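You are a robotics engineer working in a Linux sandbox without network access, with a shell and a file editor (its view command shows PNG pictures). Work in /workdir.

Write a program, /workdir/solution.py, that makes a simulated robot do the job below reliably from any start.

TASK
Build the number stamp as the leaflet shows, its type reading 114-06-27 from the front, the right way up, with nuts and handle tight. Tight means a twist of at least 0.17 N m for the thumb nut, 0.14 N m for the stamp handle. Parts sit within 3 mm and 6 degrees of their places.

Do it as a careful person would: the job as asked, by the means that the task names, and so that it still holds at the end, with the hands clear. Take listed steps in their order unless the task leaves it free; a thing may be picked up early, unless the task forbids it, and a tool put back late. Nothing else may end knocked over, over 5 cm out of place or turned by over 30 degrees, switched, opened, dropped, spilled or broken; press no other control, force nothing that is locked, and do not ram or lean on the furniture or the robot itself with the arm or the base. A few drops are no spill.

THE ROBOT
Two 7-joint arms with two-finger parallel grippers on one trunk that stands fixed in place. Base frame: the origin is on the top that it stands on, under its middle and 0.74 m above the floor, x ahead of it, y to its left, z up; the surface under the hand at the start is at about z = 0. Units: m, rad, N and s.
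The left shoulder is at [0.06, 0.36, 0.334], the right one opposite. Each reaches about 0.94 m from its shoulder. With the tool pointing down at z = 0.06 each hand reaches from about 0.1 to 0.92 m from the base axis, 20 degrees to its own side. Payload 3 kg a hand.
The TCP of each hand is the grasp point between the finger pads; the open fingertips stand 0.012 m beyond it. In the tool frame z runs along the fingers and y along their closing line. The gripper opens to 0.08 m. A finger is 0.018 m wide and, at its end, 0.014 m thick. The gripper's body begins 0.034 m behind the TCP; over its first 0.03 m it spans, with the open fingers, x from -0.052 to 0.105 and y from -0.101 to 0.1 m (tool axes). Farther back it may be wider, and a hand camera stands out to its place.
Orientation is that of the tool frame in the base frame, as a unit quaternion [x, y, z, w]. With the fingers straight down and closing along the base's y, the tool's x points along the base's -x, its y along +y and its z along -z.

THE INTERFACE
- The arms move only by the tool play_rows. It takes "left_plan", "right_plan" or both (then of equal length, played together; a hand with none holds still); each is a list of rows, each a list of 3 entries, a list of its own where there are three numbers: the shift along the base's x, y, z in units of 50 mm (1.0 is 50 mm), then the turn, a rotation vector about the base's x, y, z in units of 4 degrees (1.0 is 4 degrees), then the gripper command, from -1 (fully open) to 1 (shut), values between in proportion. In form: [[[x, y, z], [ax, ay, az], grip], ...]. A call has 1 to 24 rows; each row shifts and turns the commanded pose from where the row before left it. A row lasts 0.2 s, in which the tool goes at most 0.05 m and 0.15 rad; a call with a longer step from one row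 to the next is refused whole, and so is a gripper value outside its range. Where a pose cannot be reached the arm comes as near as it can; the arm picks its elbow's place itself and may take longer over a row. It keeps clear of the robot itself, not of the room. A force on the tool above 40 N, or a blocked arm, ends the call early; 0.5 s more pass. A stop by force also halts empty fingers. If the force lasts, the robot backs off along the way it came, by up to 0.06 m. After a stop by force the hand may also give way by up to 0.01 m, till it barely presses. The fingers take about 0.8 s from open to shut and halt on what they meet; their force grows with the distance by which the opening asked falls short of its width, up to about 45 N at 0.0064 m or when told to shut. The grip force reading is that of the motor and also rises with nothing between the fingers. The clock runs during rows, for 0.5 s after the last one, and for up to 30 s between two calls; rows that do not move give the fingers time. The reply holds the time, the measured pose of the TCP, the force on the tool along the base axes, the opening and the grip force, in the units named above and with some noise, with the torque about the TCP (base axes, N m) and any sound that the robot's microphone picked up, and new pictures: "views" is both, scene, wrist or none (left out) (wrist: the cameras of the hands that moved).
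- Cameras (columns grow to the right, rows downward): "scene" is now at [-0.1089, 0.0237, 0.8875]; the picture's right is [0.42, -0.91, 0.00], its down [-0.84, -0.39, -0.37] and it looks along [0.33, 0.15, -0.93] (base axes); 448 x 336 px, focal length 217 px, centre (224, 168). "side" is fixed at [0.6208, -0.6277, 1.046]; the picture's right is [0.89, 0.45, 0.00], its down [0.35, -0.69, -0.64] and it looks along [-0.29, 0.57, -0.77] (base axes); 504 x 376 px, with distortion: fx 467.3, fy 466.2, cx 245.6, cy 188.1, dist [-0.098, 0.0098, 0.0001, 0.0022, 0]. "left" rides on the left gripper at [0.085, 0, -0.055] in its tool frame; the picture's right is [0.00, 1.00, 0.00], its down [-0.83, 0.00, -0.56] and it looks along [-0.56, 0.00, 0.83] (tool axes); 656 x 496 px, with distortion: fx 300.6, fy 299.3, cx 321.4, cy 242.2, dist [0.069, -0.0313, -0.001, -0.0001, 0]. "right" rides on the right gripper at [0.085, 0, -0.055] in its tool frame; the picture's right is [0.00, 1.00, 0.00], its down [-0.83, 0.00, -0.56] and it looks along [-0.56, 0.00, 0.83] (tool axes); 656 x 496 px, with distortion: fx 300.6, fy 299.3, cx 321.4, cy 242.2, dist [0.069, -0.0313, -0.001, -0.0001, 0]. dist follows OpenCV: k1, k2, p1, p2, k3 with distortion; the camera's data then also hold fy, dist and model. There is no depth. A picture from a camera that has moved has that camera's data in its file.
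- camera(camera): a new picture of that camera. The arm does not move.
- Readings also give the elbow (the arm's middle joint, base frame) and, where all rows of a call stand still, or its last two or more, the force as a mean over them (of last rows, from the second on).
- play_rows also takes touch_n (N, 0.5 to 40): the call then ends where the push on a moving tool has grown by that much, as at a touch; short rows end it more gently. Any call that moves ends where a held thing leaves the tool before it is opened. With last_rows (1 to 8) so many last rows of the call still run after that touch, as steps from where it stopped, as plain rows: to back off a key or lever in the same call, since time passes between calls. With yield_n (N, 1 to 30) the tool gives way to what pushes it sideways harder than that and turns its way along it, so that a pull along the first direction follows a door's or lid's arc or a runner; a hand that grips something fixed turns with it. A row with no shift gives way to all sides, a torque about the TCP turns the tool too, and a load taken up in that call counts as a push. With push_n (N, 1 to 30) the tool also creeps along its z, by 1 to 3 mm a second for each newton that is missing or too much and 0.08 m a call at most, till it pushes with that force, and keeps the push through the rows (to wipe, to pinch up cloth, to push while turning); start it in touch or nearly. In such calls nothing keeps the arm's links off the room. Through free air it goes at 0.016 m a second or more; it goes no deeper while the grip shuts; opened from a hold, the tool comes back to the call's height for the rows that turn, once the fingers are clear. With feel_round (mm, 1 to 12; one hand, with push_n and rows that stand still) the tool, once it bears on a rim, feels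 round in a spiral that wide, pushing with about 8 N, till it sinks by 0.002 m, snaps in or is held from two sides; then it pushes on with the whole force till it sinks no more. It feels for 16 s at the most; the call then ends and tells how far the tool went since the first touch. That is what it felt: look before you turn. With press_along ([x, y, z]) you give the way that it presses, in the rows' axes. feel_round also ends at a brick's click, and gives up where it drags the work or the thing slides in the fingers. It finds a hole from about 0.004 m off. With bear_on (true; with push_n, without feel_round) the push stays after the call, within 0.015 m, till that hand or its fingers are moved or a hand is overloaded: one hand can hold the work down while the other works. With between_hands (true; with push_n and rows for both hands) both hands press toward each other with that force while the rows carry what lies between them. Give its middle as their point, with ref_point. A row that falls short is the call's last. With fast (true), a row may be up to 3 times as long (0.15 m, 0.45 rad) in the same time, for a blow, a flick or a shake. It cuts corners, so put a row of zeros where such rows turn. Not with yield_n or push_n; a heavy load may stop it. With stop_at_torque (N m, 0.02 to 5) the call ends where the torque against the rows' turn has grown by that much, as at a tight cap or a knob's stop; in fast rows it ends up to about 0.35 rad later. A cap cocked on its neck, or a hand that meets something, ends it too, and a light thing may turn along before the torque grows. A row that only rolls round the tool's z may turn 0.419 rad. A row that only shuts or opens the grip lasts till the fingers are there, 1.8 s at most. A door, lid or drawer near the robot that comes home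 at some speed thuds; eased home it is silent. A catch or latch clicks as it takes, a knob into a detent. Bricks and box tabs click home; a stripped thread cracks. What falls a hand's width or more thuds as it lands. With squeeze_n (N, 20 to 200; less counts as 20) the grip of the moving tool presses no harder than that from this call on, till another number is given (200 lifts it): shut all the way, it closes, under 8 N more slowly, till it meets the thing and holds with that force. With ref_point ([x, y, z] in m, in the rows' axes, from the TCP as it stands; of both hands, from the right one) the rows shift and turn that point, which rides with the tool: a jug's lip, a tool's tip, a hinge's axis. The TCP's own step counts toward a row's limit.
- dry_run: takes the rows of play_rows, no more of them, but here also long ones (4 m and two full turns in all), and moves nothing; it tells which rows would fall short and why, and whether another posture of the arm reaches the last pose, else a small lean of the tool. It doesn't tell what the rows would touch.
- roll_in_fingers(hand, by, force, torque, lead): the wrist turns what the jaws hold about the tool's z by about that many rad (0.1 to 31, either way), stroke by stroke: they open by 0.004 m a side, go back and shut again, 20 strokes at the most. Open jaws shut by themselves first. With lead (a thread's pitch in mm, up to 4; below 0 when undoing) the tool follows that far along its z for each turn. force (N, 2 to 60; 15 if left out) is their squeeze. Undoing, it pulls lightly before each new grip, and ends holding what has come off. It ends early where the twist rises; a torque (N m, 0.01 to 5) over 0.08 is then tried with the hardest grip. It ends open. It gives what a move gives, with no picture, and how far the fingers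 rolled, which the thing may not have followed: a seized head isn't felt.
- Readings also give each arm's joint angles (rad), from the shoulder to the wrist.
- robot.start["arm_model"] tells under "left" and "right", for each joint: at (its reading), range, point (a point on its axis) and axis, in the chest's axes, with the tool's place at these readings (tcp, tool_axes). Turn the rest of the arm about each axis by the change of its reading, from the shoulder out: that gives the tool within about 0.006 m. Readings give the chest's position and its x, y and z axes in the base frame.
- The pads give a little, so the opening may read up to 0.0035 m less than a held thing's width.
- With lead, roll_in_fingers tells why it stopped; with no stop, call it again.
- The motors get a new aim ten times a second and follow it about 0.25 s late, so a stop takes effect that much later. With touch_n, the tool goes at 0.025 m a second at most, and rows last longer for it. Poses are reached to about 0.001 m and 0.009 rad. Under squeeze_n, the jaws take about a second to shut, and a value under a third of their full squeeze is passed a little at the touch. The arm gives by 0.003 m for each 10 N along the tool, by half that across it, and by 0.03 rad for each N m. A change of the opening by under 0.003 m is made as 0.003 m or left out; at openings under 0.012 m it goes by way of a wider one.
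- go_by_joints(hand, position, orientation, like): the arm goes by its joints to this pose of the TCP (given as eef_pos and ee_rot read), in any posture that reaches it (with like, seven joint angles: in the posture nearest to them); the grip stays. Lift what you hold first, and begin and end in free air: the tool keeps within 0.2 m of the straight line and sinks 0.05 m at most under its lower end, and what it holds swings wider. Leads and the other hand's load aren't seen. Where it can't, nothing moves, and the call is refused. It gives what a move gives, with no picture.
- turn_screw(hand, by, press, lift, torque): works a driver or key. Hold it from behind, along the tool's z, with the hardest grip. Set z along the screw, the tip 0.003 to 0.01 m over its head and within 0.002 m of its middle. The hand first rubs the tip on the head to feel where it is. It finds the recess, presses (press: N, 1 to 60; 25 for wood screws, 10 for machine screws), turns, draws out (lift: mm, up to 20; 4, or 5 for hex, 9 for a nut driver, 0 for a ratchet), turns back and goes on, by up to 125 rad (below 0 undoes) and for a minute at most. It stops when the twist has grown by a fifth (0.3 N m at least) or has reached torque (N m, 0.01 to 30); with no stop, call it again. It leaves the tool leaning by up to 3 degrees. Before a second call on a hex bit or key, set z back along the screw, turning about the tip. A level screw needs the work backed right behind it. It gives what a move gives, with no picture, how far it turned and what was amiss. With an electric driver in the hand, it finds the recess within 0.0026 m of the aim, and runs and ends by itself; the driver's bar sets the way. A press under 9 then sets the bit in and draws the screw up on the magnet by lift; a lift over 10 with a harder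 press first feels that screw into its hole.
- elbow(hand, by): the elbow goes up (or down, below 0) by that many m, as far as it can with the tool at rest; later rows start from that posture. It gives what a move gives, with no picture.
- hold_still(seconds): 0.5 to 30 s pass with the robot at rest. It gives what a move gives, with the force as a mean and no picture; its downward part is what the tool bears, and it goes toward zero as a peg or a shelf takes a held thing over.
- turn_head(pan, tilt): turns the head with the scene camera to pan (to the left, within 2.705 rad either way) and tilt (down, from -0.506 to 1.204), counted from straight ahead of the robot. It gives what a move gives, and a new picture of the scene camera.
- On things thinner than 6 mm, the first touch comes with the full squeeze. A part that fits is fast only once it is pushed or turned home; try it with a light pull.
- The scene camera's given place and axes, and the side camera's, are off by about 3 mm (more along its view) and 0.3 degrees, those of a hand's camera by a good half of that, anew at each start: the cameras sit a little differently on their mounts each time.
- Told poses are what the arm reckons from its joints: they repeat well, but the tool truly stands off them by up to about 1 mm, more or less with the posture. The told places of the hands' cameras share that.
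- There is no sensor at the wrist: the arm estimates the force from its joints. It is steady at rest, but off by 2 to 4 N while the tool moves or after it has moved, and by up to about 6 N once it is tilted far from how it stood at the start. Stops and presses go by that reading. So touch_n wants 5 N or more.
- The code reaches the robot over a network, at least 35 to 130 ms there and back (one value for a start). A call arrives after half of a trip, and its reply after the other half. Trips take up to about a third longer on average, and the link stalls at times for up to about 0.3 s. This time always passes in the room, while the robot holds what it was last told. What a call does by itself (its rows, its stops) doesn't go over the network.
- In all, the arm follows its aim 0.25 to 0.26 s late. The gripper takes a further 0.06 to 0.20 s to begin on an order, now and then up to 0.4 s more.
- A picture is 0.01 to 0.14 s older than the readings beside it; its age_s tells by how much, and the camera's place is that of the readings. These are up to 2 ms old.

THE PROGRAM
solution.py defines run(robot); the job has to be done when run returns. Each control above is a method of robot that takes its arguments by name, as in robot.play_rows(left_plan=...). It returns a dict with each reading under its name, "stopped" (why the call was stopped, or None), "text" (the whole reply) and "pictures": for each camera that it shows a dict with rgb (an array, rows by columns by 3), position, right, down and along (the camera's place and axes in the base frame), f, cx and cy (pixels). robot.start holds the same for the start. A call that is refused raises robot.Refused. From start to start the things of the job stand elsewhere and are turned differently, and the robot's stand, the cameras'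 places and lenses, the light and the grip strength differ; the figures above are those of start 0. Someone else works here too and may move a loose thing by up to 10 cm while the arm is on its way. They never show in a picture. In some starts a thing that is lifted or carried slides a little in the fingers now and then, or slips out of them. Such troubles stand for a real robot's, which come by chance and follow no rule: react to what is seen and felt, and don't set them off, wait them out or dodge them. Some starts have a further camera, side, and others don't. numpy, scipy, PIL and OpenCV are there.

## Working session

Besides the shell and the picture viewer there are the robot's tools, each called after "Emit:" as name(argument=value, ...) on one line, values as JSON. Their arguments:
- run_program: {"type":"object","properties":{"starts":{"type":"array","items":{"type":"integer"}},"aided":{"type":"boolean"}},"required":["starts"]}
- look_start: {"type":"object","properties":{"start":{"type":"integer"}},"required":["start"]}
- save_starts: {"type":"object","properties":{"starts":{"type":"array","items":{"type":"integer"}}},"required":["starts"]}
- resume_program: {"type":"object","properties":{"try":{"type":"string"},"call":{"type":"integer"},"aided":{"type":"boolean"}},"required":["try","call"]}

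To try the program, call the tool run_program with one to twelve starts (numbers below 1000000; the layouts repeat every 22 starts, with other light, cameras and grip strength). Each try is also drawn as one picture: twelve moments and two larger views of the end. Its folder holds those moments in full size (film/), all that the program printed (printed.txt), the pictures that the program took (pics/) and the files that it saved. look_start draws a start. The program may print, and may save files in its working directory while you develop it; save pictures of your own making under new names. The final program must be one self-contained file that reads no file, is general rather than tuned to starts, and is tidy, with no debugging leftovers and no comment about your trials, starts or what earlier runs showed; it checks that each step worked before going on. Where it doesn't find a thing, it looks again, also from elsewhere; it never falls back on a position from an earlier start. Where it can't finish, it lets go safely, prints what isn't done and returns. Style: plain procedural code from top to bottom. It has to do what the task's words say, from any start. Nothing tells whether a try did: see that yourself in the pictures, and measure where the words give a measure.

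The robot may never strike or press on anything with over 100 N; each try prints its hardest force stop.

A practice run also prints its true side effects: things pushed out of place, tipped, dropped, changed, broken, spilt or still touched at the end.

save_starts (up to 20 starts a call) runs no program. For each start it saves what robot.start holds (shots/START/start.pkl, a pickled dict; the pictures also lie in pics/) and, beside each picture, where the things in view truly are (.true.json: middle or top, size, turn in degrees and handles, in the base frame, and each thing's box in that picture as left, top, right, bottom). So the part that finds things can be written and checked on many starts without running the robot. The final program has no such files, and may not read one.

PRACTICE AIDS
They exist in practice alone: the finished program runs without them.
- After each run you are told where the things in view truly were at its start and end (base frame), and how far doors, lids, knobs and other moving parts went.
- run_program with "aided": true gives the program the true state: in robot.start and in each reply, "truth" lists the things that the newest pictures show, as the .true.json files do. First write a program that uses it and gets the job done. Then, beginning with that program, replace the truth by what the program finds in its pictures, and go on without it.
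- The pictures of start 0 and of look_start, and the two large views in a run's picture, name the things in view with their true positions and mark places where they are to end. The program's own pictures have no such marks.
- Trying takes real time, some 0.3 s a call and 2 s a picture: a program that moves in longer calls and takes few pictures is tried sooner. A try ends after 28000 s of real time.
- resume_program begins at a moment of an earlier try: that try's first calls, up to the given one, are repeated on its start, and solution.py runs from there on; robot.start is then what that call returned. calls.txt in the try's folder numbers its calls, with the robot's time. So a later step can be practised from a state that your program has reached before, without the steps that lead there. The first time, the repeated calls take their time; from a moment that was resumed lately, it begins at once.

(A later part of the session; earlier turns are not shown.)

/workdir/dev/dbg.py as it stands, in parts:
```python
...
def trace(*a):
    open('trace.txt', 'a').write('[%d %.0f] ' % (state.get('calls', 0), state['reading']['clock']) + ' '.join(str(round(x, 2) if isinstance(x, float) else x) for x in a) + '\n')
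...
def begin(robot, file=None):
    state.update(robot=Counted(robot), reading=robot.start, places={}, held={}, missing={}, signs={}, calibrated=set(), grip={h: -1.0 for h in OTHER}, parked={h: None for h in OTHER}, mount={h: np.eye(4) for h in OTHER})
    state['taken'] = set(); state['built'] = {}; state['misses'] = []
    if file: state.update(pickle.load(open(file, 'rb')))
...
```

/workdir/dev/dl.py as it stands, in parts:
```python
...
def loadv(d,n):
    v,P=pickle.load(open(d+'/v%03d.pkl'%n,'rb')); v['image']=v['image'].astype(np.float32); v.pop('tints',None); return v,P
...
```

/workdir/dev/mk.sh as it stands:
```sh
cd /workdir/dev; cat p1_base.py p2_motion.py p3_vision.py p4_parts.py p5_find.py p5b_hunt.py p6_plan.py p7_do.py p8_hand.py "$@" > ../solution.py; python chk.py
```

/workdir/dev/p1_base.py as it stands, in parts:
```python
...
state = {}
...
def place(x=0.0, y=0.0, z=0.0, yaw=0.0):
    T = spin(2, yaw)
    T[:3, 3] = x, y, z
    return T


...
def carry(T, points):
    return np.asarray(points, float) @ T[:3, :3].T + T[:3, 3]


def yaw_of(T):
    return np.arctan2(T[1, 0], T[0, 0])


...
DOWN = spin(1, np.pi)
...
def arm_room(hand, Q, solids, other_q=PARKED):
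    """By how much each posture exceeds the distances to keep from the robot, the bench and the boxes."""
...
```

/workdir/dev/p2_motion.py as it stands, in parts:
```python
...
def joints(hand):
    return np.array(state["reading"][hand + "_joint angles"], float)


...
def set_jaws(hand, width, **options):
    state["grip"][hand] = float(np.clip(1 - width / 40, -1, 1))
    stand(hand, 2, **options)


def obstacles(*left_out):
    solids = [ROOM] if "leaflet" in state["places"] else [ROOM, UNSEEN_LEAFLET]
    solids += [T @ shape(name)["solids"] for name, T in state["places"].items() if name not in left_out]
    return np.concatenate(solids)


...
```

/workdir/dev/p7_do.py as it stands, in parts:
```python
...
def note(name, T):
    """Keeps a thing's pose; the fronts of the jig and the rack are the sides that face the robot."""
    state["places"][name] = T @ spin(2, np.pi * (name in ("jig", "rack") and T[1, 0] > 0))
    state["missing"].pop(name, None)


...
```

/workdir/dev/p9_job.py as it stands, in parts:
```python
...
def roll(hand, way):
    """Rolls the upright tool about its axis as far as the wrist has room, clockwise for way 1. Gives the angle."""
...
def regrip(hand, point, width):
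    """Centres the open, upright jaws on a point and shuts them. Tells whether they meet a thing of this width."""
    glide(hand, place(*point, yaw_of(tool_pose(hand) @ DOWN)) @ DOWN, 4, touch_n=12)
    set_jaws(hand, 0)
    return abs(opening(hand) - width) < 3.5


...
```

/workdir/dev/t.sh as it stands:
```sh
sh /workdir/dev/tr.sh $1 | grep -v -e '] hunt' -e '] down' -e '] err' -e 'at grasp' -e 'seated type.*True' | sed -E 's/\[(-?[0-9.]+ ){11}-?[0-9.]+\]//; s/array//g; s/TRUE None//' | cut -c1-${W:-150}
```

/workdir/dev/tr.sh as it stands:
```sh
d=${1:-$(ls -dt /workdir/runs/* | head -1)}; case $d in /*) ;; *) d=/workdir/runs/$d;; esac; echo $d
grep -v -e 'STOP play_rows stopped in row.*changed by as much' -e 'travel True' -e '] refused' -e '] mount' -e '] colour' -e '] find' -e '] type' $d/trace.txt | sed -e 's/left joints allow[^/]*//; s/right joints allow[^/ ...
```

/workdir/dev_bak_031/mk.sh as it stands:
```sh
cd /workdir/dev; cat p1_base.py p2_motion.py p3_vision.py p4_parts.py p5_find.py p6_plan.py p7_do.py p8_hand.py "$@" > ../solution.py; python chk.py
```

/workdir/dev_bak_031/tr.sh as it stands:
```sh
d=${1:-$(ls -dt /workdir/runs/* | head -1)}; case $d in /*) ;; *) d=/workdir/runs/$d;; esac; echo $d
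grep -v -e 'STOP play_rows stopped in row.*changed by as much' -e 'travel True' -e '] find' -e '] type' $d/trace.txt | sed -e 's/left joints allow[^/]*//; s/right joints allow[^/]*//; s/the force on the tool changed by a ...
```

Emit:
run_program(starts=[113,108,106,105])

```text
start 113: the program ran to its end; ended at 1453 s after 1060 calls; force stops 0; side effects: none; picture: runs/040_start113/film.png
truly, at the start (base frame, m): stamp frame middle [0.047, -0.24, 0.023], turned -3.0 degrees; number type middle [0.271, 0.293, 0.023], turned -103.0 degrees; number type middle [0.315, 0.236, 0.023], turned -103.0 degrees; number type middle [0.196, 0.216, 0.023], turned -103.0 degrees; dash type middle [0.336, 0.325, 0.023], turned -103.0 degrees; number type middle [0.227, 0.351, 0.023], turned -103.0 degrees; number type middle [0.25, 0.204, 0.023], turned -103.0 degrees; dash type middle [0.206, 0.261, 0.023], turned -103.0 degrees; number type middle [0.326, 0.28, 0.023], turned -103.0 degrees; number type middle [0.282, 0.338, 0.023], turned -103.0 degrees; stamp cover middle [0.259, -0.261, 0.017], turned 106.0 degrees; thumb nut middle [0.379, -0.067, 0.008], turned -56.0 degrees; thumb nut middle [0.491, -0.163, 0.008], turned 29.0 degrees; stamp handle middle [0.354, -0.451, 0.018], turned -135.0 degrees; stamp leaflet middle [0.56, 0.113, 0.133], turned -102.0 degrees; type rack middle [0.266, 0.271, 0.008], turned -103.0 degrees
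truly, at the end (base frame, m): stamp frame middle [0.238, -0.001, 0.04], turned -90.0 degrees; number type middle [0.246, 0.071, 0.033], turned -90.0 degrees; number type middle [0.246, 0.053, 0.033], turned -89.0 degrees; number type middle [0.246, 0.035, 0.033], turned -90.0 degrees; dash type middle [0.246, -0.037, 0.033], turned -90.0 degrees; number type middle [0.246, -0.001, 0.033], turned -90.0 degrees; number type middle [0.246, -0.019, 0.033], turned -90.0 degrees; dash type middle [0.246, 0.017, 0.033], turned -90.0 degrees; number type middle [0.246, -0.055, 0.033], turned -90.0 degrees; number type middle [0.246, -0.073, 0.033], turned -90.0 degrees; stamp cover middle [0.245, -0.001, 0.058], turned 90.0 degrees; thumb nut middle [0.246, -0.101, 0.064], turned 56.0 degrees; thumb nut middle [0.245, 0.099, 0.064], turned 156.0 degrees; stamp handle middle [0.245, -0.001, 0.078], turned -145.0 degrees
The stamp is built and reads 114-06-27.

start 108: the program crashed; ended at 2248 s after 5180 calls; force stops 0; side effects: none; picture: runs/040_start108/film.png
truly, at the start (base frame, m): stamp frame middle [0.133, -0.09, 0.023], turned -111.0 degrees; number type middle [0.338, 0.383, 0.023], turned -57.0 degrees; number type middle [0.41, 0.375, 0.023], turned -57.0 degrees; number type middle [0.34, 0.276, 0.023], turned -57.0 degrees; dash type middle [0.36, 0.452, 0.023], turned -57.0 degrees; number type middle [0.266, 0.392, 0.023], turned -57.0 degrees; number type middle [0.387, 0.306, 0.023], turned -57.0 degrees; dash type middle [0.315, 0.314, 0.023], turned -57.0 degrees; number type middle [0.385, 0.413, 0.023], turned -57.0 degrees; number type middle [0.313, 0.422, 0.023], turned -57.0 degrees; stamp cover middle [0.46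, -0.259, 0.008], turned 105.0 degrees; thumb nut middle [0.292, 0.07, 0.008], turned -46.0 degrees; thumb nut middle [0.294, -0.003, 0.008], turned 130.0 degrees; stamp handle middle [0.369, -0.133, 0.018], turned -91.0 degrees; stamp leaflet middle [0.588, 0.142, 0.133], turned -92.0 degrees; spare type middle [0.434, 0.336, 0.023], turned -57.0 degrees
truly, at the end (base frame, m): stamp frame middle [0.289, 0.11, 0.043], turned -157.0 degrees; number type middle [0.357, 0.13, 0.023], turned -157.0 degrees; number type middle [0.34, 0.124, 0.026], turned -158.0 degrees; number type middle [0.324, 0.117, 0.029], turned -157.0 degrees; dash type middle [0.258, 0.09, 0.042], turned -157.0 degrees; number type middle [0.291, 0.103, 0.035], turned -157.0 degrees; number type middle [0.275, 0.096, 0.04], turned -157.0 degrees; dash type middle [0.308, 0.11, 0.032], turned -157.0 degrees; number type middle [0.242, 0.083, 0.044], turned -158.0 degrees; number type middle [0.225, 0.076, 0.047], turned -158.0 degrees; stamp cover middle [0.297, 0.103, 0.062], turned -157.0 degrees; thumb nut middle [0.388, 0.141, 0.051], turned 169.0 degrees; thumb nut middle [0.294, -0.003, 0.008], turned 130.0 degrees; stamp handle middle [0.369, -0.133, 0.018], turned -91.0 degrees; spare type middle [0.29, 0.353, 0.023], turned -57.0 degrees; spare type middle [0.362, 0.344, 0.023], turned -57.0 degrees
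'[%d %.0f] ' % (state.get('calls', 0), state['reading']['clock']) + ' '.join(str(round(x, 2) if isinstance(x, float) else x) for x in a) + '\n')
                                                                                                              ~~~^^^^^^^^^^^^^^^^^^^^^^^^^^^^^^^^^^^^^^^^^^^^
    return array2string(a, max_line_width, precision, suppress_small, ' ', "")
    return _array2string(a, options, separator, prefix)
    return f(self, *args, **kwargs)
    format_function = _get_format_function(data, **options)
    return formatdict['float']()
           ~~~~~~~~~~~~~~~~~~~^^
    'float': lambda: FloatingFormat(
                     ~~~~~~~~~~~~~~^
        data, precision, floatmode, suppress, sign, legacy=legacy),
        ^^^^^^^^^^^^^^^^^^^^^^^^^^^^^^^^^^^^^^^^^^^^^^^^^^^^^^^^^^
    self.fillFormat(data)
    ~~~~~~~~~~~~~~~^^^^^^
    max_val = np.max(abs_non_zero)
    return _wrapreduction(a, np.maximum, 'max', axis, None, out,
                          keepdims=keepdims, initial=initial, where=where)
RecursionError: maximum recursion depth exceeded

start 106: the program ran to its end; ended at 1148 s after 866 calls; force stops 0; side effects: none; picture: runs/040_start106/film.png
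truly, at the start (base frame, m): stamp frame middle [0.208, -0.19, 0.023], turned -90.0 degrees; number type middle [0.299, 0.402, 0.023], turned -104.0 degrees; number type middle [0.341, 0.344, 0.023], turned -104.0 degrees; number type middle [0.221, 0.327, 0.023], turned -104.0 degrees; dash type middle [0.364, 0.433, 0.023], turned -104.0 degrees; number type middle [0.256, 0.461, 0.023], turned -104.0 degrees; number type middle [0.276, 0.313, 0.023], turned -104.0 degrees; dash type middle [0.233, 0.372, 0.023], turned -104.0 degrees; number type middle [0.353, 0.388, 0.023], turned -104.0 degrees; number type middle [0.31, 0.447, 0.023], turned -104.0 degrees; stamp cover middle [0.133, -0.086, 0.008], turned -100.0 degrees; thumb nut middle [0.334, -0.012, 0.008], turned -61.0 degrees; thumb nut middle [0.424, -0.036, 0.008], turned -67.0 degrees; stamp handle middle [0.231, -0.381, 0.018], turned -145.0 degrees; stamp leaflet middle [0.581, 0.164, 0.133], turned -84.0 degrees; spare type middle [0.244, 0.416, 0.023], turned -104.0 degrees
truly, at the end (base frame, m): stamp frame middle [0.238, 0.1, 0.04], turned -90.0 degrees; number type middle [0.244, 0.173, 0.033], turned -90.0 degrees; number type middle [0.244, 0.155, 0.033], turned -89.0 degrees; number type middle [0.245, 0.137, 0.033], turned -89.0 degrees; dash type middle [0.245, 0.065, 0.033], turned -90.0 degrees; number type middle [0.245, 0.101, 0.033], turned -90.0 degrees; number type middle [0.245, 0.083, 0.033], turned -89.0 degrees; dash type middle [0.245, 0.119, 0.033], turned -90.0 degrees; number type middle [0.246, 0.047, 0.033], turned -90.0 degrees; number type middle [0.246, 0.029, 0.033], turned -90.0 degrees; stamp cover middle [0.245, 0.1, 0.058], turned -90.0 degrees; thumb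 nut middle [0.245, 0.0, 0.064], turned 127.0 degrees; thumb nut middle [0.245, 0.2, 0.064], turned 117.0 degrees; stamp handle middle [0.245, 0.1, 0.078], turned -152.0 degrees
The stamp is built and reads 114-06-27.

start 105: the program ran to its end; ended at 1305 s after 942 calls; force stops 0; side effects: none; picture: runs/040_start105/film.png
truly, at the start (base frame, m): stamp frame middle [0.378, -0.035, 0.023], turned 116.0 degrees; number type middle [0.257, 0.336, 0.023], turned -97.0 degrees; number type middle [0.307, 0.284, 0.023], turned -97.0 degrees; number type middle [0.19, 0.252, 0.023], turned -97.0 degrees; dash type middle [0.318, 0.375, 0.023], turned -97.0 degrees; number type middle [0.207, 0.389, 0.023], turned -97.0 degrees; number type middle [0.246, 0.245, 0.023], turned -97.0 degrees; dash type middle [0.196, 0.297, 0.023], turned -97.0 degrees; number type middle [0.312, 0.329, 0.023], turned -97.0 degrees; number type middle [0.262, 0.382, 0.023], turned -97.0 degrees; stamp cover middle [0.183, -0.179, 0.015], turned -99.0 degrees; thumb nut middle [0.431, -0.19, 0.008], turned -76.0 degrees; thumb nut middle [0.402, -0.241, 0.008], turned -108.0 degrees; stamp handle middle [0.411, -0.322, 0.018], turned -147.0 degrees; stamp leaflet middle [0.594, 0.058, 0.133], turned -87.0 degrees; type rack middle [0.254, 0.313, 0.008], turned -97.0 degrees
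truly, at the end (base frame, m): stamp frame middle [0.237, 0.0, 0.04], turned -90.0 degrees; number type middle [0.244, 0.072, 0.033], turned -90.0 degrees; number type middle [0.244, 0.054, 0.033], turned -89.0 degrees; number type middle [0.244, 0.036, 0.033], turned -90.0 degrees; dash type middle [0.244, -0.036, 0.033], turned -90.0 degrees; number type middle [0.244, 0.0, 0.033], turned -89.0 degrees; number type middle [0.244, -0.018, 0.033], turned -91.0 degrees; dash type middle [0.244, 0.018, 0.033], turned -90.0 degrees; number type middle [0.244, -0.054, 0.033], turned -90.0 degrees; number type middle [0.244, -0.072, 0.033], turned -90.0 degrees; stamp cover middle [0.245, 0.0, 0.058], turned -90.0 degrees; thumb nut middle [0.244, 0.1, 0.064], turned 29.0 degrees; thumb nut middle [0.245, -0.1, 0.064], turned 2.0 degrees; stamp handle middle [0.245, 0.0, 0.078], turned -136.0 degrees
The stamp is built and reads 114-06-27.
```

```bash
cd /workdir/dev && sed -n '/CHECKPOINT cover/,$p' ../runs/040_start108/trace.txt | cut -c1-250 | head -50; echo; tail -3 ../runs/040_start108/trace.txt | cut -c1-250
```

```text
[381 447] CHECKPOINT cover
[381 447] ===== nut 1 None relay 0->0 left 1.28 [-0.98  0.   -0.17  1.56  0.    1.    0.    0.    0.17  0.   -0.98 15.88] 33 39 [291.2   69.18   0.  ]
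[387 462] colour nut 1 0.42
[392 466] at grasp [ 0.25  0.16 -0.28] [-0.24  0.33 -0.09]
[401 475] STOP play_rows stopped in row 8 (left hand): the force on the tool changed by as much as was asked; the commanded pose now lies on the row's line, as far along as the tool got
[403 480] ===== nut 1 None direct right 0.7 [ 0.5   0.87 -0.    0.    0.87 -0.5  -0.    0.   -0.    0.   -1.   14.5 ] 39 39 [379.96  -0.19   0.  ]
[409 491] colour nut 1 0.6
[414 496] at grasp [ 0.43 -0.36  0.1 ] [ 0.03  0.11 -0.13]
[426 504] STOP play_rows stopped in row 6 (right hand): the force on the tool changed by as much as was asked; the commanded pose now lies on the row's line, as far along as the tool got
[426 505] down [245.6 200.   77.1] F [-0.7  0.2 -0.1] M [-0.15, 0.0, 0.07] open 21.7 grip 30.1 | right joints allow a turn about the tool's z of: [4.189, -2.618] / stopped in row 6 (right hand): the force on the tool changed by as much as was asked; 
[426 505] err [0.02 0.64 0.61] [-0.11 -0.22  0.07]
[426 505] contact [ 0.5  0.6 20.7] lean 0.2 Fz -0.1 Mz 0.07 op 21.7 g 30.1 |    []
[550 644] no roll room
[553 646] colour nut 1 0.3
[553 646] screwed nut 1 False 2.39 0.92 True
[561 656] no roll room
[564 658] colour nut 1 0.3
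[564 658] screwed nut 1 False 2.27 0.91 True
[572 667] no roll room
[575 669] colour nut 1 0.32
[575 669] screwed nut 1 False 2.47 0.92 True
[583 679] no roll room
[586 681] colour nut 1 0.32
[586 681] screwed nut 1 False 2.24 0.93 True
[591 689] refused right [ 0.78 -0.19 -0.28  2.31  0.1   0.86  0.64] [ 0.  -0.9  0.   1.9  0.   1.7 -0.3] [ 505. -107.  338.] [ 310. -360.  722.]
[601 707] hunt nut 1 0 [111, 112, 113] [(1.66, array([244., 199.,  66.])), (0.91, array([265., 239.,  19.])), (0.9, array([263., 282.,  12.]))]
[609 725] inspect nut 1 [114, 115, 116, 117] 1.54 0.74 [244.89 199.31  67.07] 0.0 0 TRUE None
[609 725] ===== nut 1 None direct right 0.81 [-0.5  -0.87  0.    0.   -0.87  0.5   0.    0.   -0.    0.   -1.   14.5 ] 39 39 [244.89 199.31  59.57]
[611 733] refused left [-0.32 -0.37  0.04  2.66 -0.99  0.7   0.01] [ 0.  -0.9  0.   1.9  0.   1.7 -0.3] [472. 540. 302.] [310. 360. 722.]
[616 744] colour nut 1 0.54
[621 747] at grasp [0.17 0.08 0.03] [-0.36 -0.02 -0.35]
[627 755] slid? 0.55 0.92 [-2.41  0.01  3.03] 8.55
[627 755] can't line up
[628 755] STOP go_by_joints stopped (right hand): the held thing left the tool; the commanded pose is now the measured one
[628 756] LOST nut 1 0.0 [295.1 152.1 102.6]
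[636 774] hunt nut 1 0 [122, 123, 124] [(1.28, array([303.,  81.,  11.])), (1.13, array([351., 127.,  13.])), (1.02, array([344., 124.,  42.]))]
[644 793] inspect nut 1 [125, 126, 127, 128] 0.95 0.46 [278.97  99.49  50.53] 158.63 0 TRUE None
[652 812] inspect nut 1 [129, 130, 131, 132] 1.07 0.45 [329.26 118.82  39.46] 158.22 0 TRUE None
[660 831] inspect nut 1 [133, 134, 135, 136] 1.08 0.45 [327.21 118.73  37.49] 16.39 0 TRUE None
[676 853] hunt nut 1 1 [137, 138, 139, 140, 141, 142, 143] [(0.74, array([247., -43.,  10.])), (0.63, array([244., 240.,  11.])), (0.54, array([344., 123.,  38.]))]
[684 872] inspect nut 1 [144, 145, 146, 147] 0.8 0.47 [246.12 -42.07  10.06] 24.72 0 TRUE None
[684 872] refused right [ 0.92 -0.11  0.13  2.76  0.02  0.66 -0.02] [ 0.  -0.9  0.   1.9  0.   1.7 -0.3] [238. -58. 136.] [ 310. -360.  722.]
[695 898] refused left [ 0.48 -0.28 -0.64  2.69  0.97  0.72  0.61] [ 0.  -0.9  0.   1.9  0.   1.7 -0.3] [486. 341. 237.] [310. 360. 722.]
[700 907] inspect nut 1 [148, 149, 150, 151] 0.75 0.36 [244.91 240.84   7.5 ] 180.0 0 TRUE None
[704 914] hunt nut 1 2 [152, 153] [(1.16, array([291., 134.,  16.])), (1.13, array([333., 138.,  14.]))]
[713 936] inspect nut 1 [154, 155, 156, 157] 0.97 0.51 [286.48 104.57  18.38] 70.59 0 TRUE None
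[721 955] inspect nut 1 [158, 159, 160, 161] 0.98 0.42 [357.21 128.08  10.6 ] 90.0 0 TRUE None
[725 963] hunt nut 1 3 [162, 163] [(1.3, array([343., 117.,  13.])), (1.08, array([320., 103.,  13.]))]
[733 981] inspect nut 1 [164, 165, 166, 167] 1.01 0.41 [324.96 118.91  10.8 ] 90.0 0 TRUE None
[741 1000] inspect nut 1 [168, 169, 170, 171] 0.94 0.44 [325.67 117.34  40.06] 161.41 0 TRUE None

[3026 2247] refused left [-1.78  0.84  2.02  3.02 -0.83  0.96  1.08] [-1.53  1.36  1.65  2.95 -1.27  1.4   1.39] [272. 221. 155.] [271. 214. 136.]
[3026 2247] refused left [-1.78  0.84  2.02  3.02 -0.83  0.96  1.08] [-1.66  1.1   1.83  2.99 -1.05  1.18  1.24] [272. 221. 155.] [273. 221. 155.]
[3028 2248] refused left [-1.78  0.84  2.01  3.02 -0.83  0.96  1.08] [-1.53  1.36  1.65  2.95 -1.27  1.4   1.39] [273. 220. 155.] [271. 214. 136.]
```

```bash
cd /workdir/dev && for r in 113 106 105; do W=130 sh t.sh 040_start$r | grep -v "===== type.*direct"; done
```

```text
/workdir/runs/040_start113
[42 66] CHECKPOINT survey
[42 66] ===== frame None drag left 5.18  30.6 30.6 [46.42 -232.25 0.]
[66 116] STOP play_rows stopped in row 3 (left hand): the arm was blocked (arm near the robot's body); the commanded pose is now t
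[68 120] ===== frame None direct left 1.88  48 48 [80.28 -187.56 -0.86]
[74 132] not sighted frame 0.36 20
[98 196] inspect frame [24, 25, 26, 27] 1.97 0.93 [79.12 -184.39 23.] 0.0 1 
[98 196] ===== frame None direct left 1.74  48 48 [75.96 -178.15 0.]
[135 244] seated frame False [-0.19 0.09 3.11] [1.89 0.03 0.28] 0.98
[150 278] inspect frame [40, 41, 42, 43] 1.87 0.88 [237.17 1.2 43.62] 2.04 0 
[150 278] ===== frame None direct left 0.41  48 48 [244.22 2. 20.65]
[182 314] probe -1 0 0
[185 317] probe 1 0 0
[189 321] probe 0 -1 0
[192 324] probe 0 1 0
[195 327] probe -1 -1 0
[198 330] probe -1 1 0
[201 333] probe 1 -1 0
[204 337] probe 1 1 0
[208 341] probe -2 0 0
[211 344] probe 2 0 0
[217 352] seated frame True [0.25 -1.77 -0.54] [0.06 0.04 0.23] 0.96
[217 352] CHECKPOINT frame
[298 435] ===== type 2 - relay 0->0 right 3.43  30 30 [205.75 262.48 5.]
[352 495] probe -1 0 0
[358 502] ===== type 0 0 relay 0->0 right 4.79  30 30 [226.8 351.97 5.]
[530 699] CHECKPOINT type
[530 699] ===== cover None relay 23->0 left 5.83  22 22 [254.93 -260.17 4.73]
[544 719] bad grip 12.4
[569 778] inspect cover [126, 127, 128, 129] 1.77 0.81 [257.28 -261.41 14.99] 24.72 1 
[569 778] ===== cover None relay 25->0 left 5.85  22 22 [254.19 -261.97 8.18]
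[592 816] ===== cover None direct left 0.86  46 46 [359.68 -260.87 0.]
[607 832] STOP go_by_joints stopped (left hand): the held thing left the tool; the commanded pose is now the measured one
[607 834] LOST cover 0.0 [288.4 -93.7 95.3]
[623 867] inspect cover [141, 142, 143, 144] 1.79 0.68 [345.34 -89.02 7.] 0.0 0 
[623 867] ===== cover None direct left 1.41  46 46 [345.34 -89.02 -0.5]
[652 903] seated cover True [-0.29 -0.7 0.32] [0.1 -0.39 0.09] 0.82
[652 903] CHECKPOINT cover
[652 903] ===== nut 1 None direct right 0.8  39 39 [491.13 -161.86 0.]
[676 936] contact [-0.3 -0.1 21.1] lean 0.6 Fz -0.3 Mz -0.14 op 22.3 g 37.9 | []
[770 1083] checked None [-0.8 0.2 13.3] lean 0.5 Fz -0.6 Mz -0.1 op 35.5 g 0.1 | []
[773 1085] screwed nut 1 False 1.39 0.92 True
[811 1134] STOP roll_in_fingers the twist at the wrist rose to the torque asked for
[811 1145] checked the twist at the wrist rose to the torque asked for [-0.5 0.9 15.3] lean 0.3 Fz -0.4 Mz -0.06 op 35.0 g 0.0 | [
[814 1147] screwed nut 1 True 1.03 0.94 True
[814 1147] ===== nut 2 None direct left 0.55  39 39 [379.36 -66.59 0.]
[839 1176] contact [-0.2 -0.4 21.2] lean 0.2 Fz -0.4 Mz 0.23 op 21.9 g 37.8 | []
[926 1284] STOP roll_in_fingers the twist at the wrist rose to the torque asked for
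[926 1296] checked the twist at the wrist rose to the torque asked for [0.8 0.3 15.3] lean 0.2 Fz 0.6 Mz 0.16 op 34.8 g 0.0 | []
[929 1298] screwed nut 2 True 0.4 0.93 True
[929 1298] CHECKPOINT nuts
[929 1298] ===== handle None direct right 1.48  46 46 [354.47 -450.57 0.]
[953 1328] contact [-0.3 -0.2 33.7] lean 0.7 Fz -0.5 Mz -0.13 op 28.1 g 38.1 | []
[1040 1434] STOP roll_in_fingers the twist at the wrist rose to the torque asked for
[1040 1445] checked the twist at the wrist rose to the torque asked for [0. 0.5 28.] lean 0.5 Fz -0.2 Mz -0.14 op 44.5 g 0.0 | []
[1043 1447] screwed handle True 1.79 0.82 True
[1043 1447] RESULT None
/workdir/runs/040_start106
[39 59] CHECKPOINT survey
[39 59] ===== frame None direct left 1.19  48 48 [214.51 -190.27 0.]
[45 66] STOP play_rows stopped in row 1 (left hand): the arm was blocked (arm near the robot's body); the commanded pose is now th
[69 93] seated frame True [0.62 0.21 0.19] [0.2 -0. -0.29] 0.98
[69 93] CHECKPOINT frame
[124 155] ===== type 3 4 relay 0->0 right 4.42  30 30 [223.87 328.52 5.]
[169 212] ===== type 2 - relay 0->0 right 4.25  30 30 [235.23 372.61 5.]
[184 236] slid? 0.63 0.85 [1.62 -0.5 -0.22] 2.67
[273 338] probe -1 0 0
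[276 341] probe 1 0 0
[360 439] CHECKPOINT type
[360 439] ===== cover None direct left 1.41  46 46 [132.27 -86.01 0.]
[386 464] seated cover True [-0.27 0.13 0.36] [0.06 -0.06 0.1] 0.82
[386 464] CHECKPOINT cover
[386 464] ===== nut 1 None direct right 0.79  39 39 [423.75 -36.07 0.]
[410 491] contact [0.3 -0.5 21.2] lean 0.5 Fz 3.5 Mz -0.06 op 22.0 g 36.0 | []
[497 609] STOP roll_in_fingers the twist at the wrist rose to the torque asked for
[497 620] checked the twist at the wrist rose to the torque asked for [-0.5 0.1 14.3] lean 0.2 Fz -0.6 Mz -0.09 op 36.0 g 0.1 | []
[500 622] screwed nut 1 True 0.6 0.91 True
[500 622] no plan nut 2 
[521 694] inspect nut 2 [102, 103, 104, 105] 0.52 0.21 [722.79 -101.59 11.14] 68.33 0 
[530 715] inspect nut 2 [106, 107, 108, 109] 0.52 0.47 [714.62 -135.85 12.4] 144.21 0 
[554 758] inspect nut 2 [117, 118, 119, 120] 2.15 0.71 [333.17 -11.83 7.5] 0.0 0 
[554 758] ===== nut 2 None direct left 0.52  39 39 [333.17 -11.83 0.]
[574 781] contact [0.7 -1. 20.6] lean 0.4 Fz 2.6 Mz 0.03 op 21.7 g 36.0 | []
[654 892] checked None [0.4 0.9 14.3] lean 0.8 Fz 1.5 Mz -0.01 op 35.0 g 0.1 | []
[657 894] screwed nut 2 False -0.47 0.84 True
[681 924] STOP roll_in_fingers the twist at the wrist rose to the torque asked for
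[681 936] checked the twist at the wrist rose to the torque asked for [0.2 -0.4 16.6] lean 0.6 Fz 3.3 Mz 0.03 op 35.0 g 0.0 | []
[684 938] screwed nut 2 True 0.57 0.86 True
[684 938] CHECKPOINT nuts
[684 938] ===== handle None direct left 2.6  46 46 [230.62 -381.38 0.]
[699 953] ===== handle None direct left 3.48  46 46 [230.62 -381.38 0.]
[706 962] ===== handle None relay 0->0 left 2.24  46 46 [230.62 -381.38 0.]
[726 991] ===== handle None direct right 0.54  46 46 [379.97 0.26 0.]
[749 1020] contact [-0.1 -0.5 33.5] lean 0.2 Fz -0.6 Mz -0.12 op 27.9 g 35.8 | []
[829 1128] STOP roll_in_fingers the twist at the wrist rose to the torque asked for
[829 1140] checked the twist at the wrist rose to the torque asked for [0.2 0.2 28.3] lean 0.5 Fz 0.4 Mz -0.2 op 44.6 g 0.0 | []
[832 1142] screwed handle True 0.39 0.83 True
[832 1142] RESULT None
/workdir/runs/040_start105
[41 68] CHECKPOINT survey
[41 68] ===== frame None direct left 0.64  48 48 [371.47 -38.05 0.]
[67 103] seated frame True [0.04 0.16 0.32] [-0.11 -0.28 -0.16] 0.82
[67 103] CHECKPOINT frame
[67 103] ===== type 5 1 relay 0->0 right 3.76  30 30 [257.12 336.48 5.]
[140 191] ===== type 3 4 relay 0->0 right 3.6  30 30 [189.43 251.94 5.]
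[185 246] ===== type 2 - relay 0->0 right 5.13  30 30 [195.55 297.68 5.]
[192 260] out of reach
[192 260] ===== type 2 - relay 0->0 left 5.57  30 30 [195.04 297.14 5.]
[212 293] slid? 0.55 0.76 [-0.32 -0.81 1.09] 1.15
[246 337] ===== type 0 0 relay 0->0 left 5.6  30 30 [206.56 389.29 5.]
[253 354] ===== type 0 0 relay 0->0 left 5.64  30 30 [209.27 388.57 5.]
[256 362] ===== type 0 0 relay 0->0 left 5.58  30 30 [206.48 388.75 5.]
[273 386] slid? 0.59 0.87 [-1.4 -0.06 0.23] 2.36
[307 421] probe -1 0 0
[310 425] probe 1 0 0
[313 429] probe 0 -1 0
[316 432] probe 0 1 0
[319 436] probe -1 -1 0
[322 440] probe -1 1 0
[385 513] probe -1 0 0
[388 516] probe 1 0 0
[438 579] slid? 0.57 0.93 [0.09 0.08 1.67] 0.89
[448 588] CHECKPOINT type
[448 588] ===== cover None relay 14->0 left 3.46  46 46 [184.37 -178.73 8.19]
[464 621] slid? 0.55 0.68 [0.49 0.52 -2.05] 0.35
[469 630] ===== cover None direct left 0.51  46 46 [400.17 60.31 0.]
[495 653] seated cover True [0.14 1.56 0.37] [-0.21 0.01 -0.03] 0.69
[495 653] CHECKPOINT cover
[495 653] ===== nut 1 None direct right 0.56  39 39 [430.68 -190. 0.]
[508 672] bad grip 0.0
[527 709] inspect nut 1 [116, 117, 118, 119] 1.93 0.74 [452.22 -265.95 7.5] 0.0 0 
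[527 709] ===== nut 1 None direct right 0.65  39 39 [452.22 -265.95 0.]
[547 735] contact [-0.1 -0.2 21.] lean 0.3 Fz -1.3 Mz 0.43 op 21.7 g 38.3 | []
[641 860] STOP roll_in_fingers the twist at the wrist rose to the torque asked for
[641 873] checked the twist at the wrist rose to the torque asked for [0.3 0.2 14.6] lean 0.0 Fz -0.4 Mz 0.25 op 36.1 g 0.1 | []
[644 875] screwed nut 1 True 0.8 0.94 True
[644 875] ===== nut 2 None direct left 0.88  39 39 [401.53 -241.59 0.]
[668 909] contact [0.3 0.2 19.6] lean 0.0 Fz 2.0 Mz 0.03 op 21.7 g 37.5 | []
[748 1031] checked None [-0.4 0.3 14.5] lean 0.3 Fz 1.0 Mz 0.1 op 35.3 g 0.0 | []
[751 1033] screwed nut 2 False 0.79 0.82 True
[782 1081] checked None [-0. 1. 16.7] lean 0.3 Fz -0.4 Mz 0.13 op 34.2 g 0.0 | []
[785 1083] screwed nut 2 False 0.39 0.89 False
[816 1122] STOP roll_in_fingers the twist at the wrist rose to the torque asked for
[816 1144] checked the twist at the wrist rose to the torque asked for [-0.1 1.1 16.2] lean 0.3 Fz -0.1 Mz 0.08 op 35.0 g 0.2 | []
[819 1146] screwed nut 2 True 0.46 0.87 True
[819 1146] CHECKPOINT nuts
[819 1146] ===== handle None direct right 0.89  46 46 [410.69 -321.94 0.]
[842 1173] contact [0.8 0.6 32.9] lean 0.1 Fz 0.0 Mz 0.24 op 28.1 g 37.5 | []
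[922 1284] STOP roll_in_fingers the twist at the wrist rose to the torque asked for
[922 1296] checked the twist at the wrist rose to the torque asked for [0.2 0.3 28.4] lean 0.3 Fz -0.8 Mz 0.24 op 44.1 g 0.1 | []
[925 1298] screwed handle True 0.5 0.9 True
[925 1298] RESULT None
```

View /workdir/runs/040_start108/film.png

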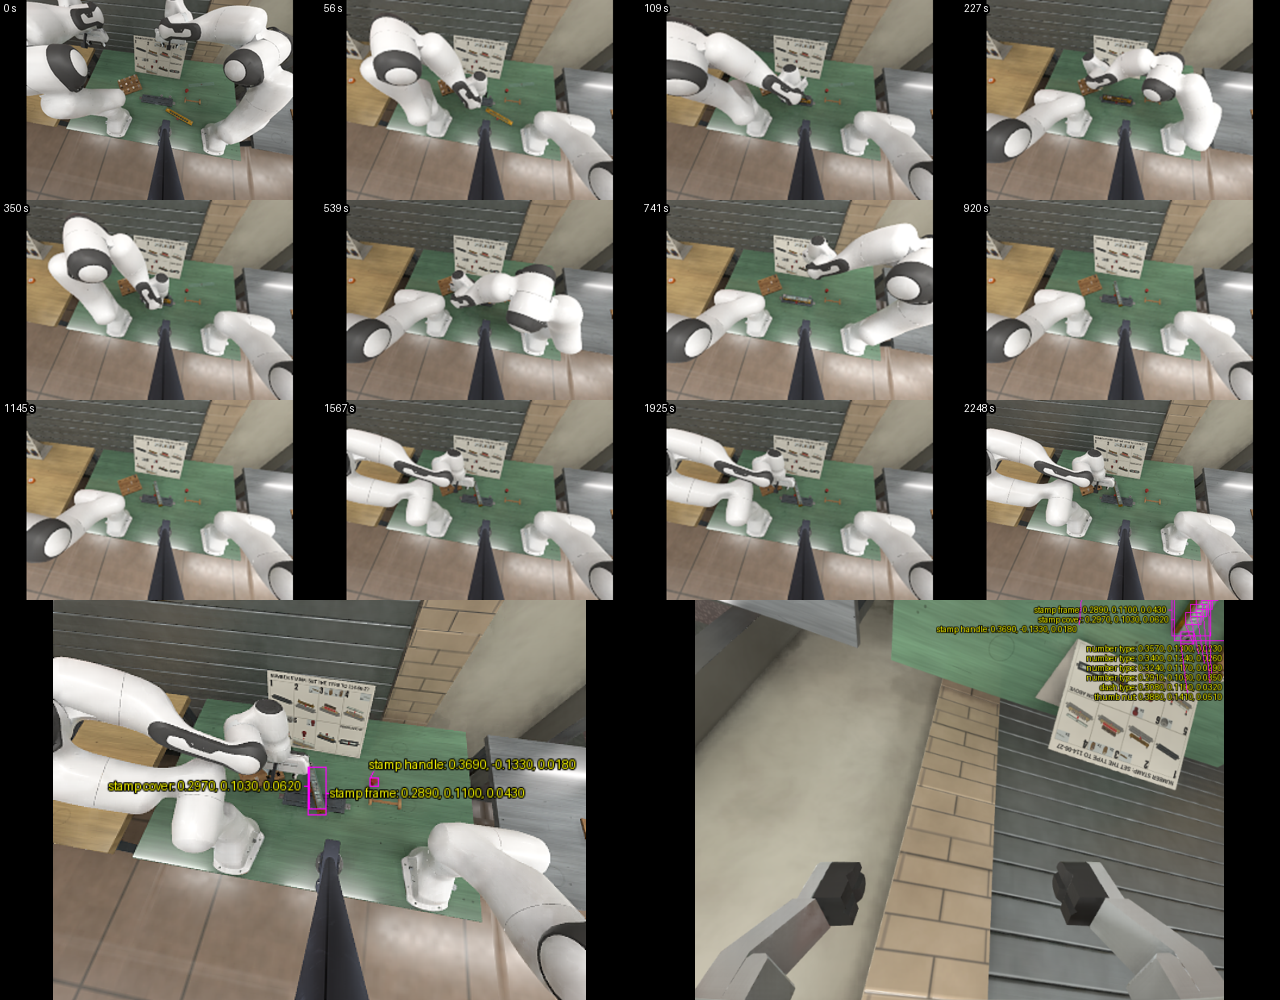

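```bash
cd /workdir/runs/040_start108 && ls | grep -v '^v[0-9]' | head -20; grep -n "" calls.txt | sed -n '300,400p' | cut -c1-110 | awk 'NR%1==0' | head -70
```

```text
calls.txt
film
film.png
pics
printed.txt
solution.py
state_cover.pkl
state_frame.pkl
state_survey.pkl
state_type.pkl
trace.txt
300:300 359.0 s play_rows
301:301 361.5 s go_by_joints
302:302 361.5 s camera
303:303 361.6 s dry_run
304:304 363.4 s play_rows
305:305 363.4 s camera
306:306 364.5 s play_rows
307:307 365.5 s play_rows
308:308 366.8 s play_rows
309:309 367.9 s play_rows
310:310 368.0 s camera
311:311 369.5 s play_rows
312:312 371.6 s go_by_joints
313:313 371.7 s camera
314:314 371.8 s dry_run
315:315 373.5 s play_rows
316:316 373.6 s camera
317:317 373.7 s dry_run
318:318 374.4 s play_rows
319:319 376.7 s play_rows
320:320 378.6 s play_rows
321:321 379.8 s play_rows
322:322 380.9 s play_rows
323:323 380.9 s camera
324:324 383.1 s play_rows
325:325 386.0 s go_by_joints
326:326 388.1 s go_by_joints
327:327 388.2 s camera
328:328 388.3 s dry_run
329:329 390.1 s play_rows
330:330 390.1 s camera
331:331 391.3 s play_rows
332:332 392.3 s play_rows
333:333 393.6 s play_rows
334:334 394.7 s play_rows
335:335 394.8 s camera
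336:336 396.1 s play_rows
337:337 397.8 s go_by_joints
338:338 399.2 s go_by_joints
339:339 401.4 s go_by_joints
340:340 402.8 s go_by_joints
341:341 402.8 s camera
342:342 402.9 s dry_run
343:343 404.6 s play_rows
344:344 404.7 s camera
345:345 404.8 s dry_run
346:346 405.5 s play_rows
347:347 407.9 s play_rows
348:348 409.6 s play_rows
349:349 410.7 s play_rows
350:350 411.9 s play_rows
351:351 411.9 s camera
352:352 413.2 s go_by_joints
353:353 415.8 s go_by_joints
354:354 418.9 s go_by_joints
355:355 420.2 s go_by_joints
356:356 420.2 s camera
357:357 421.5 s play_rows
358:358 425.5 s go_by_joints
359:359 425.5 s camera
360:360 425.6 s dry_run
361:361 427.6 s play_rows
362:362 427.6 s camera
363:363 428.8 s play_rows
364:364 429.7 s play_rows
365:365 431.6 s play_rows
366:366 432.7 s play_rows
367:367 432.7 s camera
368:368 434.3 s play_rows
369:369 436.4 s go_by_joints
```

```bash
cd /workdir/dev && cat dl.py; python - <<'EOF'
from lib import *
from dl import loadv
for n in range(100,111):
    v,P=loadv('/workdir/runs/040_start108',n); print(n,v['hand'],v['tool'][:3,3],np.degrees(yaw_of(v['tool']@DOWN)).round(), list(v.keys()) if n==100 else '')
EOF
```

```text
from lib import *
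def loadv(d,n):
    v,P=pickle.load(open(d+'/v%03d.pkl'%n,'rb')); v['image']=v['image'].astype(np.float32); v.pop('tints',None); return v,P
def drops(runs=('030_start2','030_start13','030_start19')):
    out=[]
    for r in runs:
        d='/workdir/runs/'+r; f=open(d+'/drops.pkl','rb'); L=[]
        while True:
            try: L.append(pickle.load(f))
            except EOFError: break
        wide=L[-1][3]; taken=[]
        allt=[t for n in wide for t in loadv(d,n)[0]['truth']]
        for name,where,before,ns,bench in L[:-1]:
            ns=ns or wide; P=loadv(d,ns[0])[1]
            cand=[t for n in ns for t in loadv(d,n)[0]['truth'] if kind(name) in t['name'] and 'rack' not in t['name']]+[t for t in allt if kind(name) in t['name'] and 'rack' not in t['name']]
            known=[carry(T,[0,0,18 if kind(k)=='type' else 7.5]) for k,T in P.items() if kind(k)==kind(name)]+taken
            cand=[t for t in cand if all(norm(np.array(t['centre'])*1000-c)>6 for c in known)]
            t=min(cand,key=lambda t:norm(np.array(t['centre'])[:2]*1000-before[:2,3])); c=np.array(t['centre'])*1000; taken.append(c)
            out.append(dict(d=d,name=name,where=where,before=before,ns=ns,bench=bench,t=t,c=c,wide=wide))
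    return out
if __name__=='__main__':
    D=drops(); pickle.dump(D,open('/tmp/drops.pkl','wb')); ims=[]
    for i,e in enumerate(D):
        print(i,e['name'],e['where'],'moved %.0f'%norm(e['c'][:2]-e['before'][:2,3]),e['c'],e['t']['tilt'],len(e['ns']))
        vs=[loadv(e['d'],n)[0] for n in e['ns']]; v=max(vs,key=lambda v:is_free(v,project(v,e['c'][None]))[0]*1000-norm(v['eye'][:3,3]-e['c']))
        im=crop(v,[],45,2,at=e['c']).copy(); cv2.putText(im,str(i),(3,16),0,.55,(255,255,0),2); ims.append(im)
    sheet(ims,7)
100 left [293.3  70.8  15.7] -0.0 ['hand', 'tool', 'gap', 'eye', 'image', 'focal', 'centre', 'dist', 'held', 'free', 'n', 'truth']
101 left [379.6  -1.3  85.7] -90.0 
102 right [380.6  -0.1  84.6] 150.0 
103 right [378.7  -1.5  33.2] 150.0 
104 right [379.7  -1.4  14.6] 150.0 
105 right [245.2 200.2 106.2] 170.0 
106 right [246.4 198.6  86.9] 170.0 
107 right [245.5 199.3  97.3] -36.0 
108 right [245.2 198.5  95.5] -36.0 
109 right [244.6 198.6  95.8] -36.0 
110 right [245.1 198.7  95.6] -36.0 
```

```bash
cd /workdir/dev && awk '$2>503 && $2<530' ../runs/040_start108/calls.txt | tr '\n' ';'; awk '$2>590 && $2<646' ../runs/040_start108/calls.txt | tr '\n' ';'; cat x12.py | head -30
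```

```text
425 503.7 s play_rows;426 505.4 s play_rows;427 505.5 s dry_run;428 506.8 s play_rows;429 506.8 s dry_run;430 509.6 s play_rows;431 511.6 s play_rows;432 511.6 s dry_run;433 514.1 s play_rows;434 514.9 s play_rows;435 516.0 s play_rows;436 516.0 s dry_run;437 519.6 s play_rows;438 521.5 s play_rows;439 522.2 s play_rows;440 523.4 s play_rows;441 524.5 s play_rows;442 525.2 s play_rows;443 526.4 s play_rows;444 527.5 s play_rows;445 528.3 s play_rows;446 529.4 s play_rows;499 590.8 s play_rows;500 591.9 s play_rows;501 593.0 s play_rows;502 593.8 s play_rows;503 595.1 s play_rows;504 596.2 s play_rows;505 597.0 s play_rows;506 598.3 s play_rows;507 599.5 s play_rows;508 600.2 s play_rows;509 601.5 s play_rows;510 602.7 s play_rows;511 603.4 s play_rows;512 604.8 s play_rows;513 605.9 s play_rows;514 606.6 s play_rows;515 607.8 s play_rows;516 607.8 s dry_run;517 608.5 s play_rows;518 609.7 s play_rows;519 610.4 s play_rows;520 611.8 s play_rows;521 612.9 s play_rows;522 613.6 s play_rows;523 614.8 s play_rows;524 615.9 s play_rows;525 616.6 s play_rows;526 617.8 s play_rows;527 618.9 s play_rows;528 619.7 s play_rows;529 620.8 s play_rows;530 621.9 s play_rows;531 622.7 s play_rows;532 624.0 s play_rows;533 625.2 s play_rows;534 625.9 s play_rows;535 627.2 s play_rows;536 628.4 s play_rows;537 629.1 s play_rows;538 630.2 s play_rows;539 631.4 s play_rows;540 632.1 s play_rows;541 633.2 s play_rows;542 634.4 s play_rows;543 635.1 s play_rows;544 637.0 s play_rows;545 638.9 s play_rows;546 639.6 s play_rows;547 641.0 s play_rows;548 642.1 s play_rows;549 642.9 s play_rows;550 644.0 s play_rows;551 645.3 s play_rows;
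def run(robot):
    begin(robot); state['tries'] = 10; state['rng'] = np.random.default_rng(int(robot.start['left_eef_pos'][0] * 1e4))
    state['slips'] = ['frame', 'type', 'type', 'type', 'cover', 'nut 1', 'nut 2', 'handle']; state['p'] = 1
    clear_the_way(); survey(); checkpoint('survey')
    ok = deliver('frame', 'jig', [place(z=17)], 7, leave); trace('RESULT frame', ok)
    if not ok: return
    state['p'] = 0.6
    for slot, sign in enumerate(TEXT[:3]): trace('RESULT type', sign, set_type(slot, sign))
    state['p'] = 1
    if 'frame' in state['places']: trace('RESULT cover', deliver("cover", "frame", [place(z=34), place(z=34, yaw=np.pi)], 13, leave))
    for name, x, z in (('nut 1', -STUD, 45), ('nut 2', STUD, 45), ('handle', 0, 47.5)):
        def finish(name, plan, goal):
            st('on stud', plan['hand'], name, goal); let_go(plan['hand'], 40); return True
        trace('RESULT', name, deliver(name, 'frame', round_seats(x, z), 3, finish, plumb=True))
    for hand in OTHER: park(hand)
```

```bash
cd /workdir/dev && cat > x13.py <<'EOF'
def run(robot):
    begin(robot, '/workdir/runs/040_start108/state_cover.pkl'); hand = 'right'
    state['places'].pop('nut 1'); home = state['places']['frame'] @ place(-100, 0, 39.5); note('nut 1', home); state['grip'][hand] = 1.0
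    def show(tag):
        q = joints(hand)
        Q = q + np.outer(0.4 * np.arange(-11, 12), np.eye(7)[6])
        trace(tag, q, state['reading']['right_elbow'], 'left', joints('left'), 'room', arm_room(hand, Q, obstacles(), joints('left')).round())
    show('start'); trace(roll(hand, -1)); show('back')
    for k in range(3):
        trace(roll(hand, 1)); show('fwd'); set_jaws(hand, 31); trace(roll(hand, -1)); show('back')
        regrip(hand, carry(home, [0, 0, 18.5]), 23); show('regrip')
    print(open('trace.txt').read())
EOF
sh mk.sh p9_job.py dbg.py x13.py
```

```text
(no output)
```

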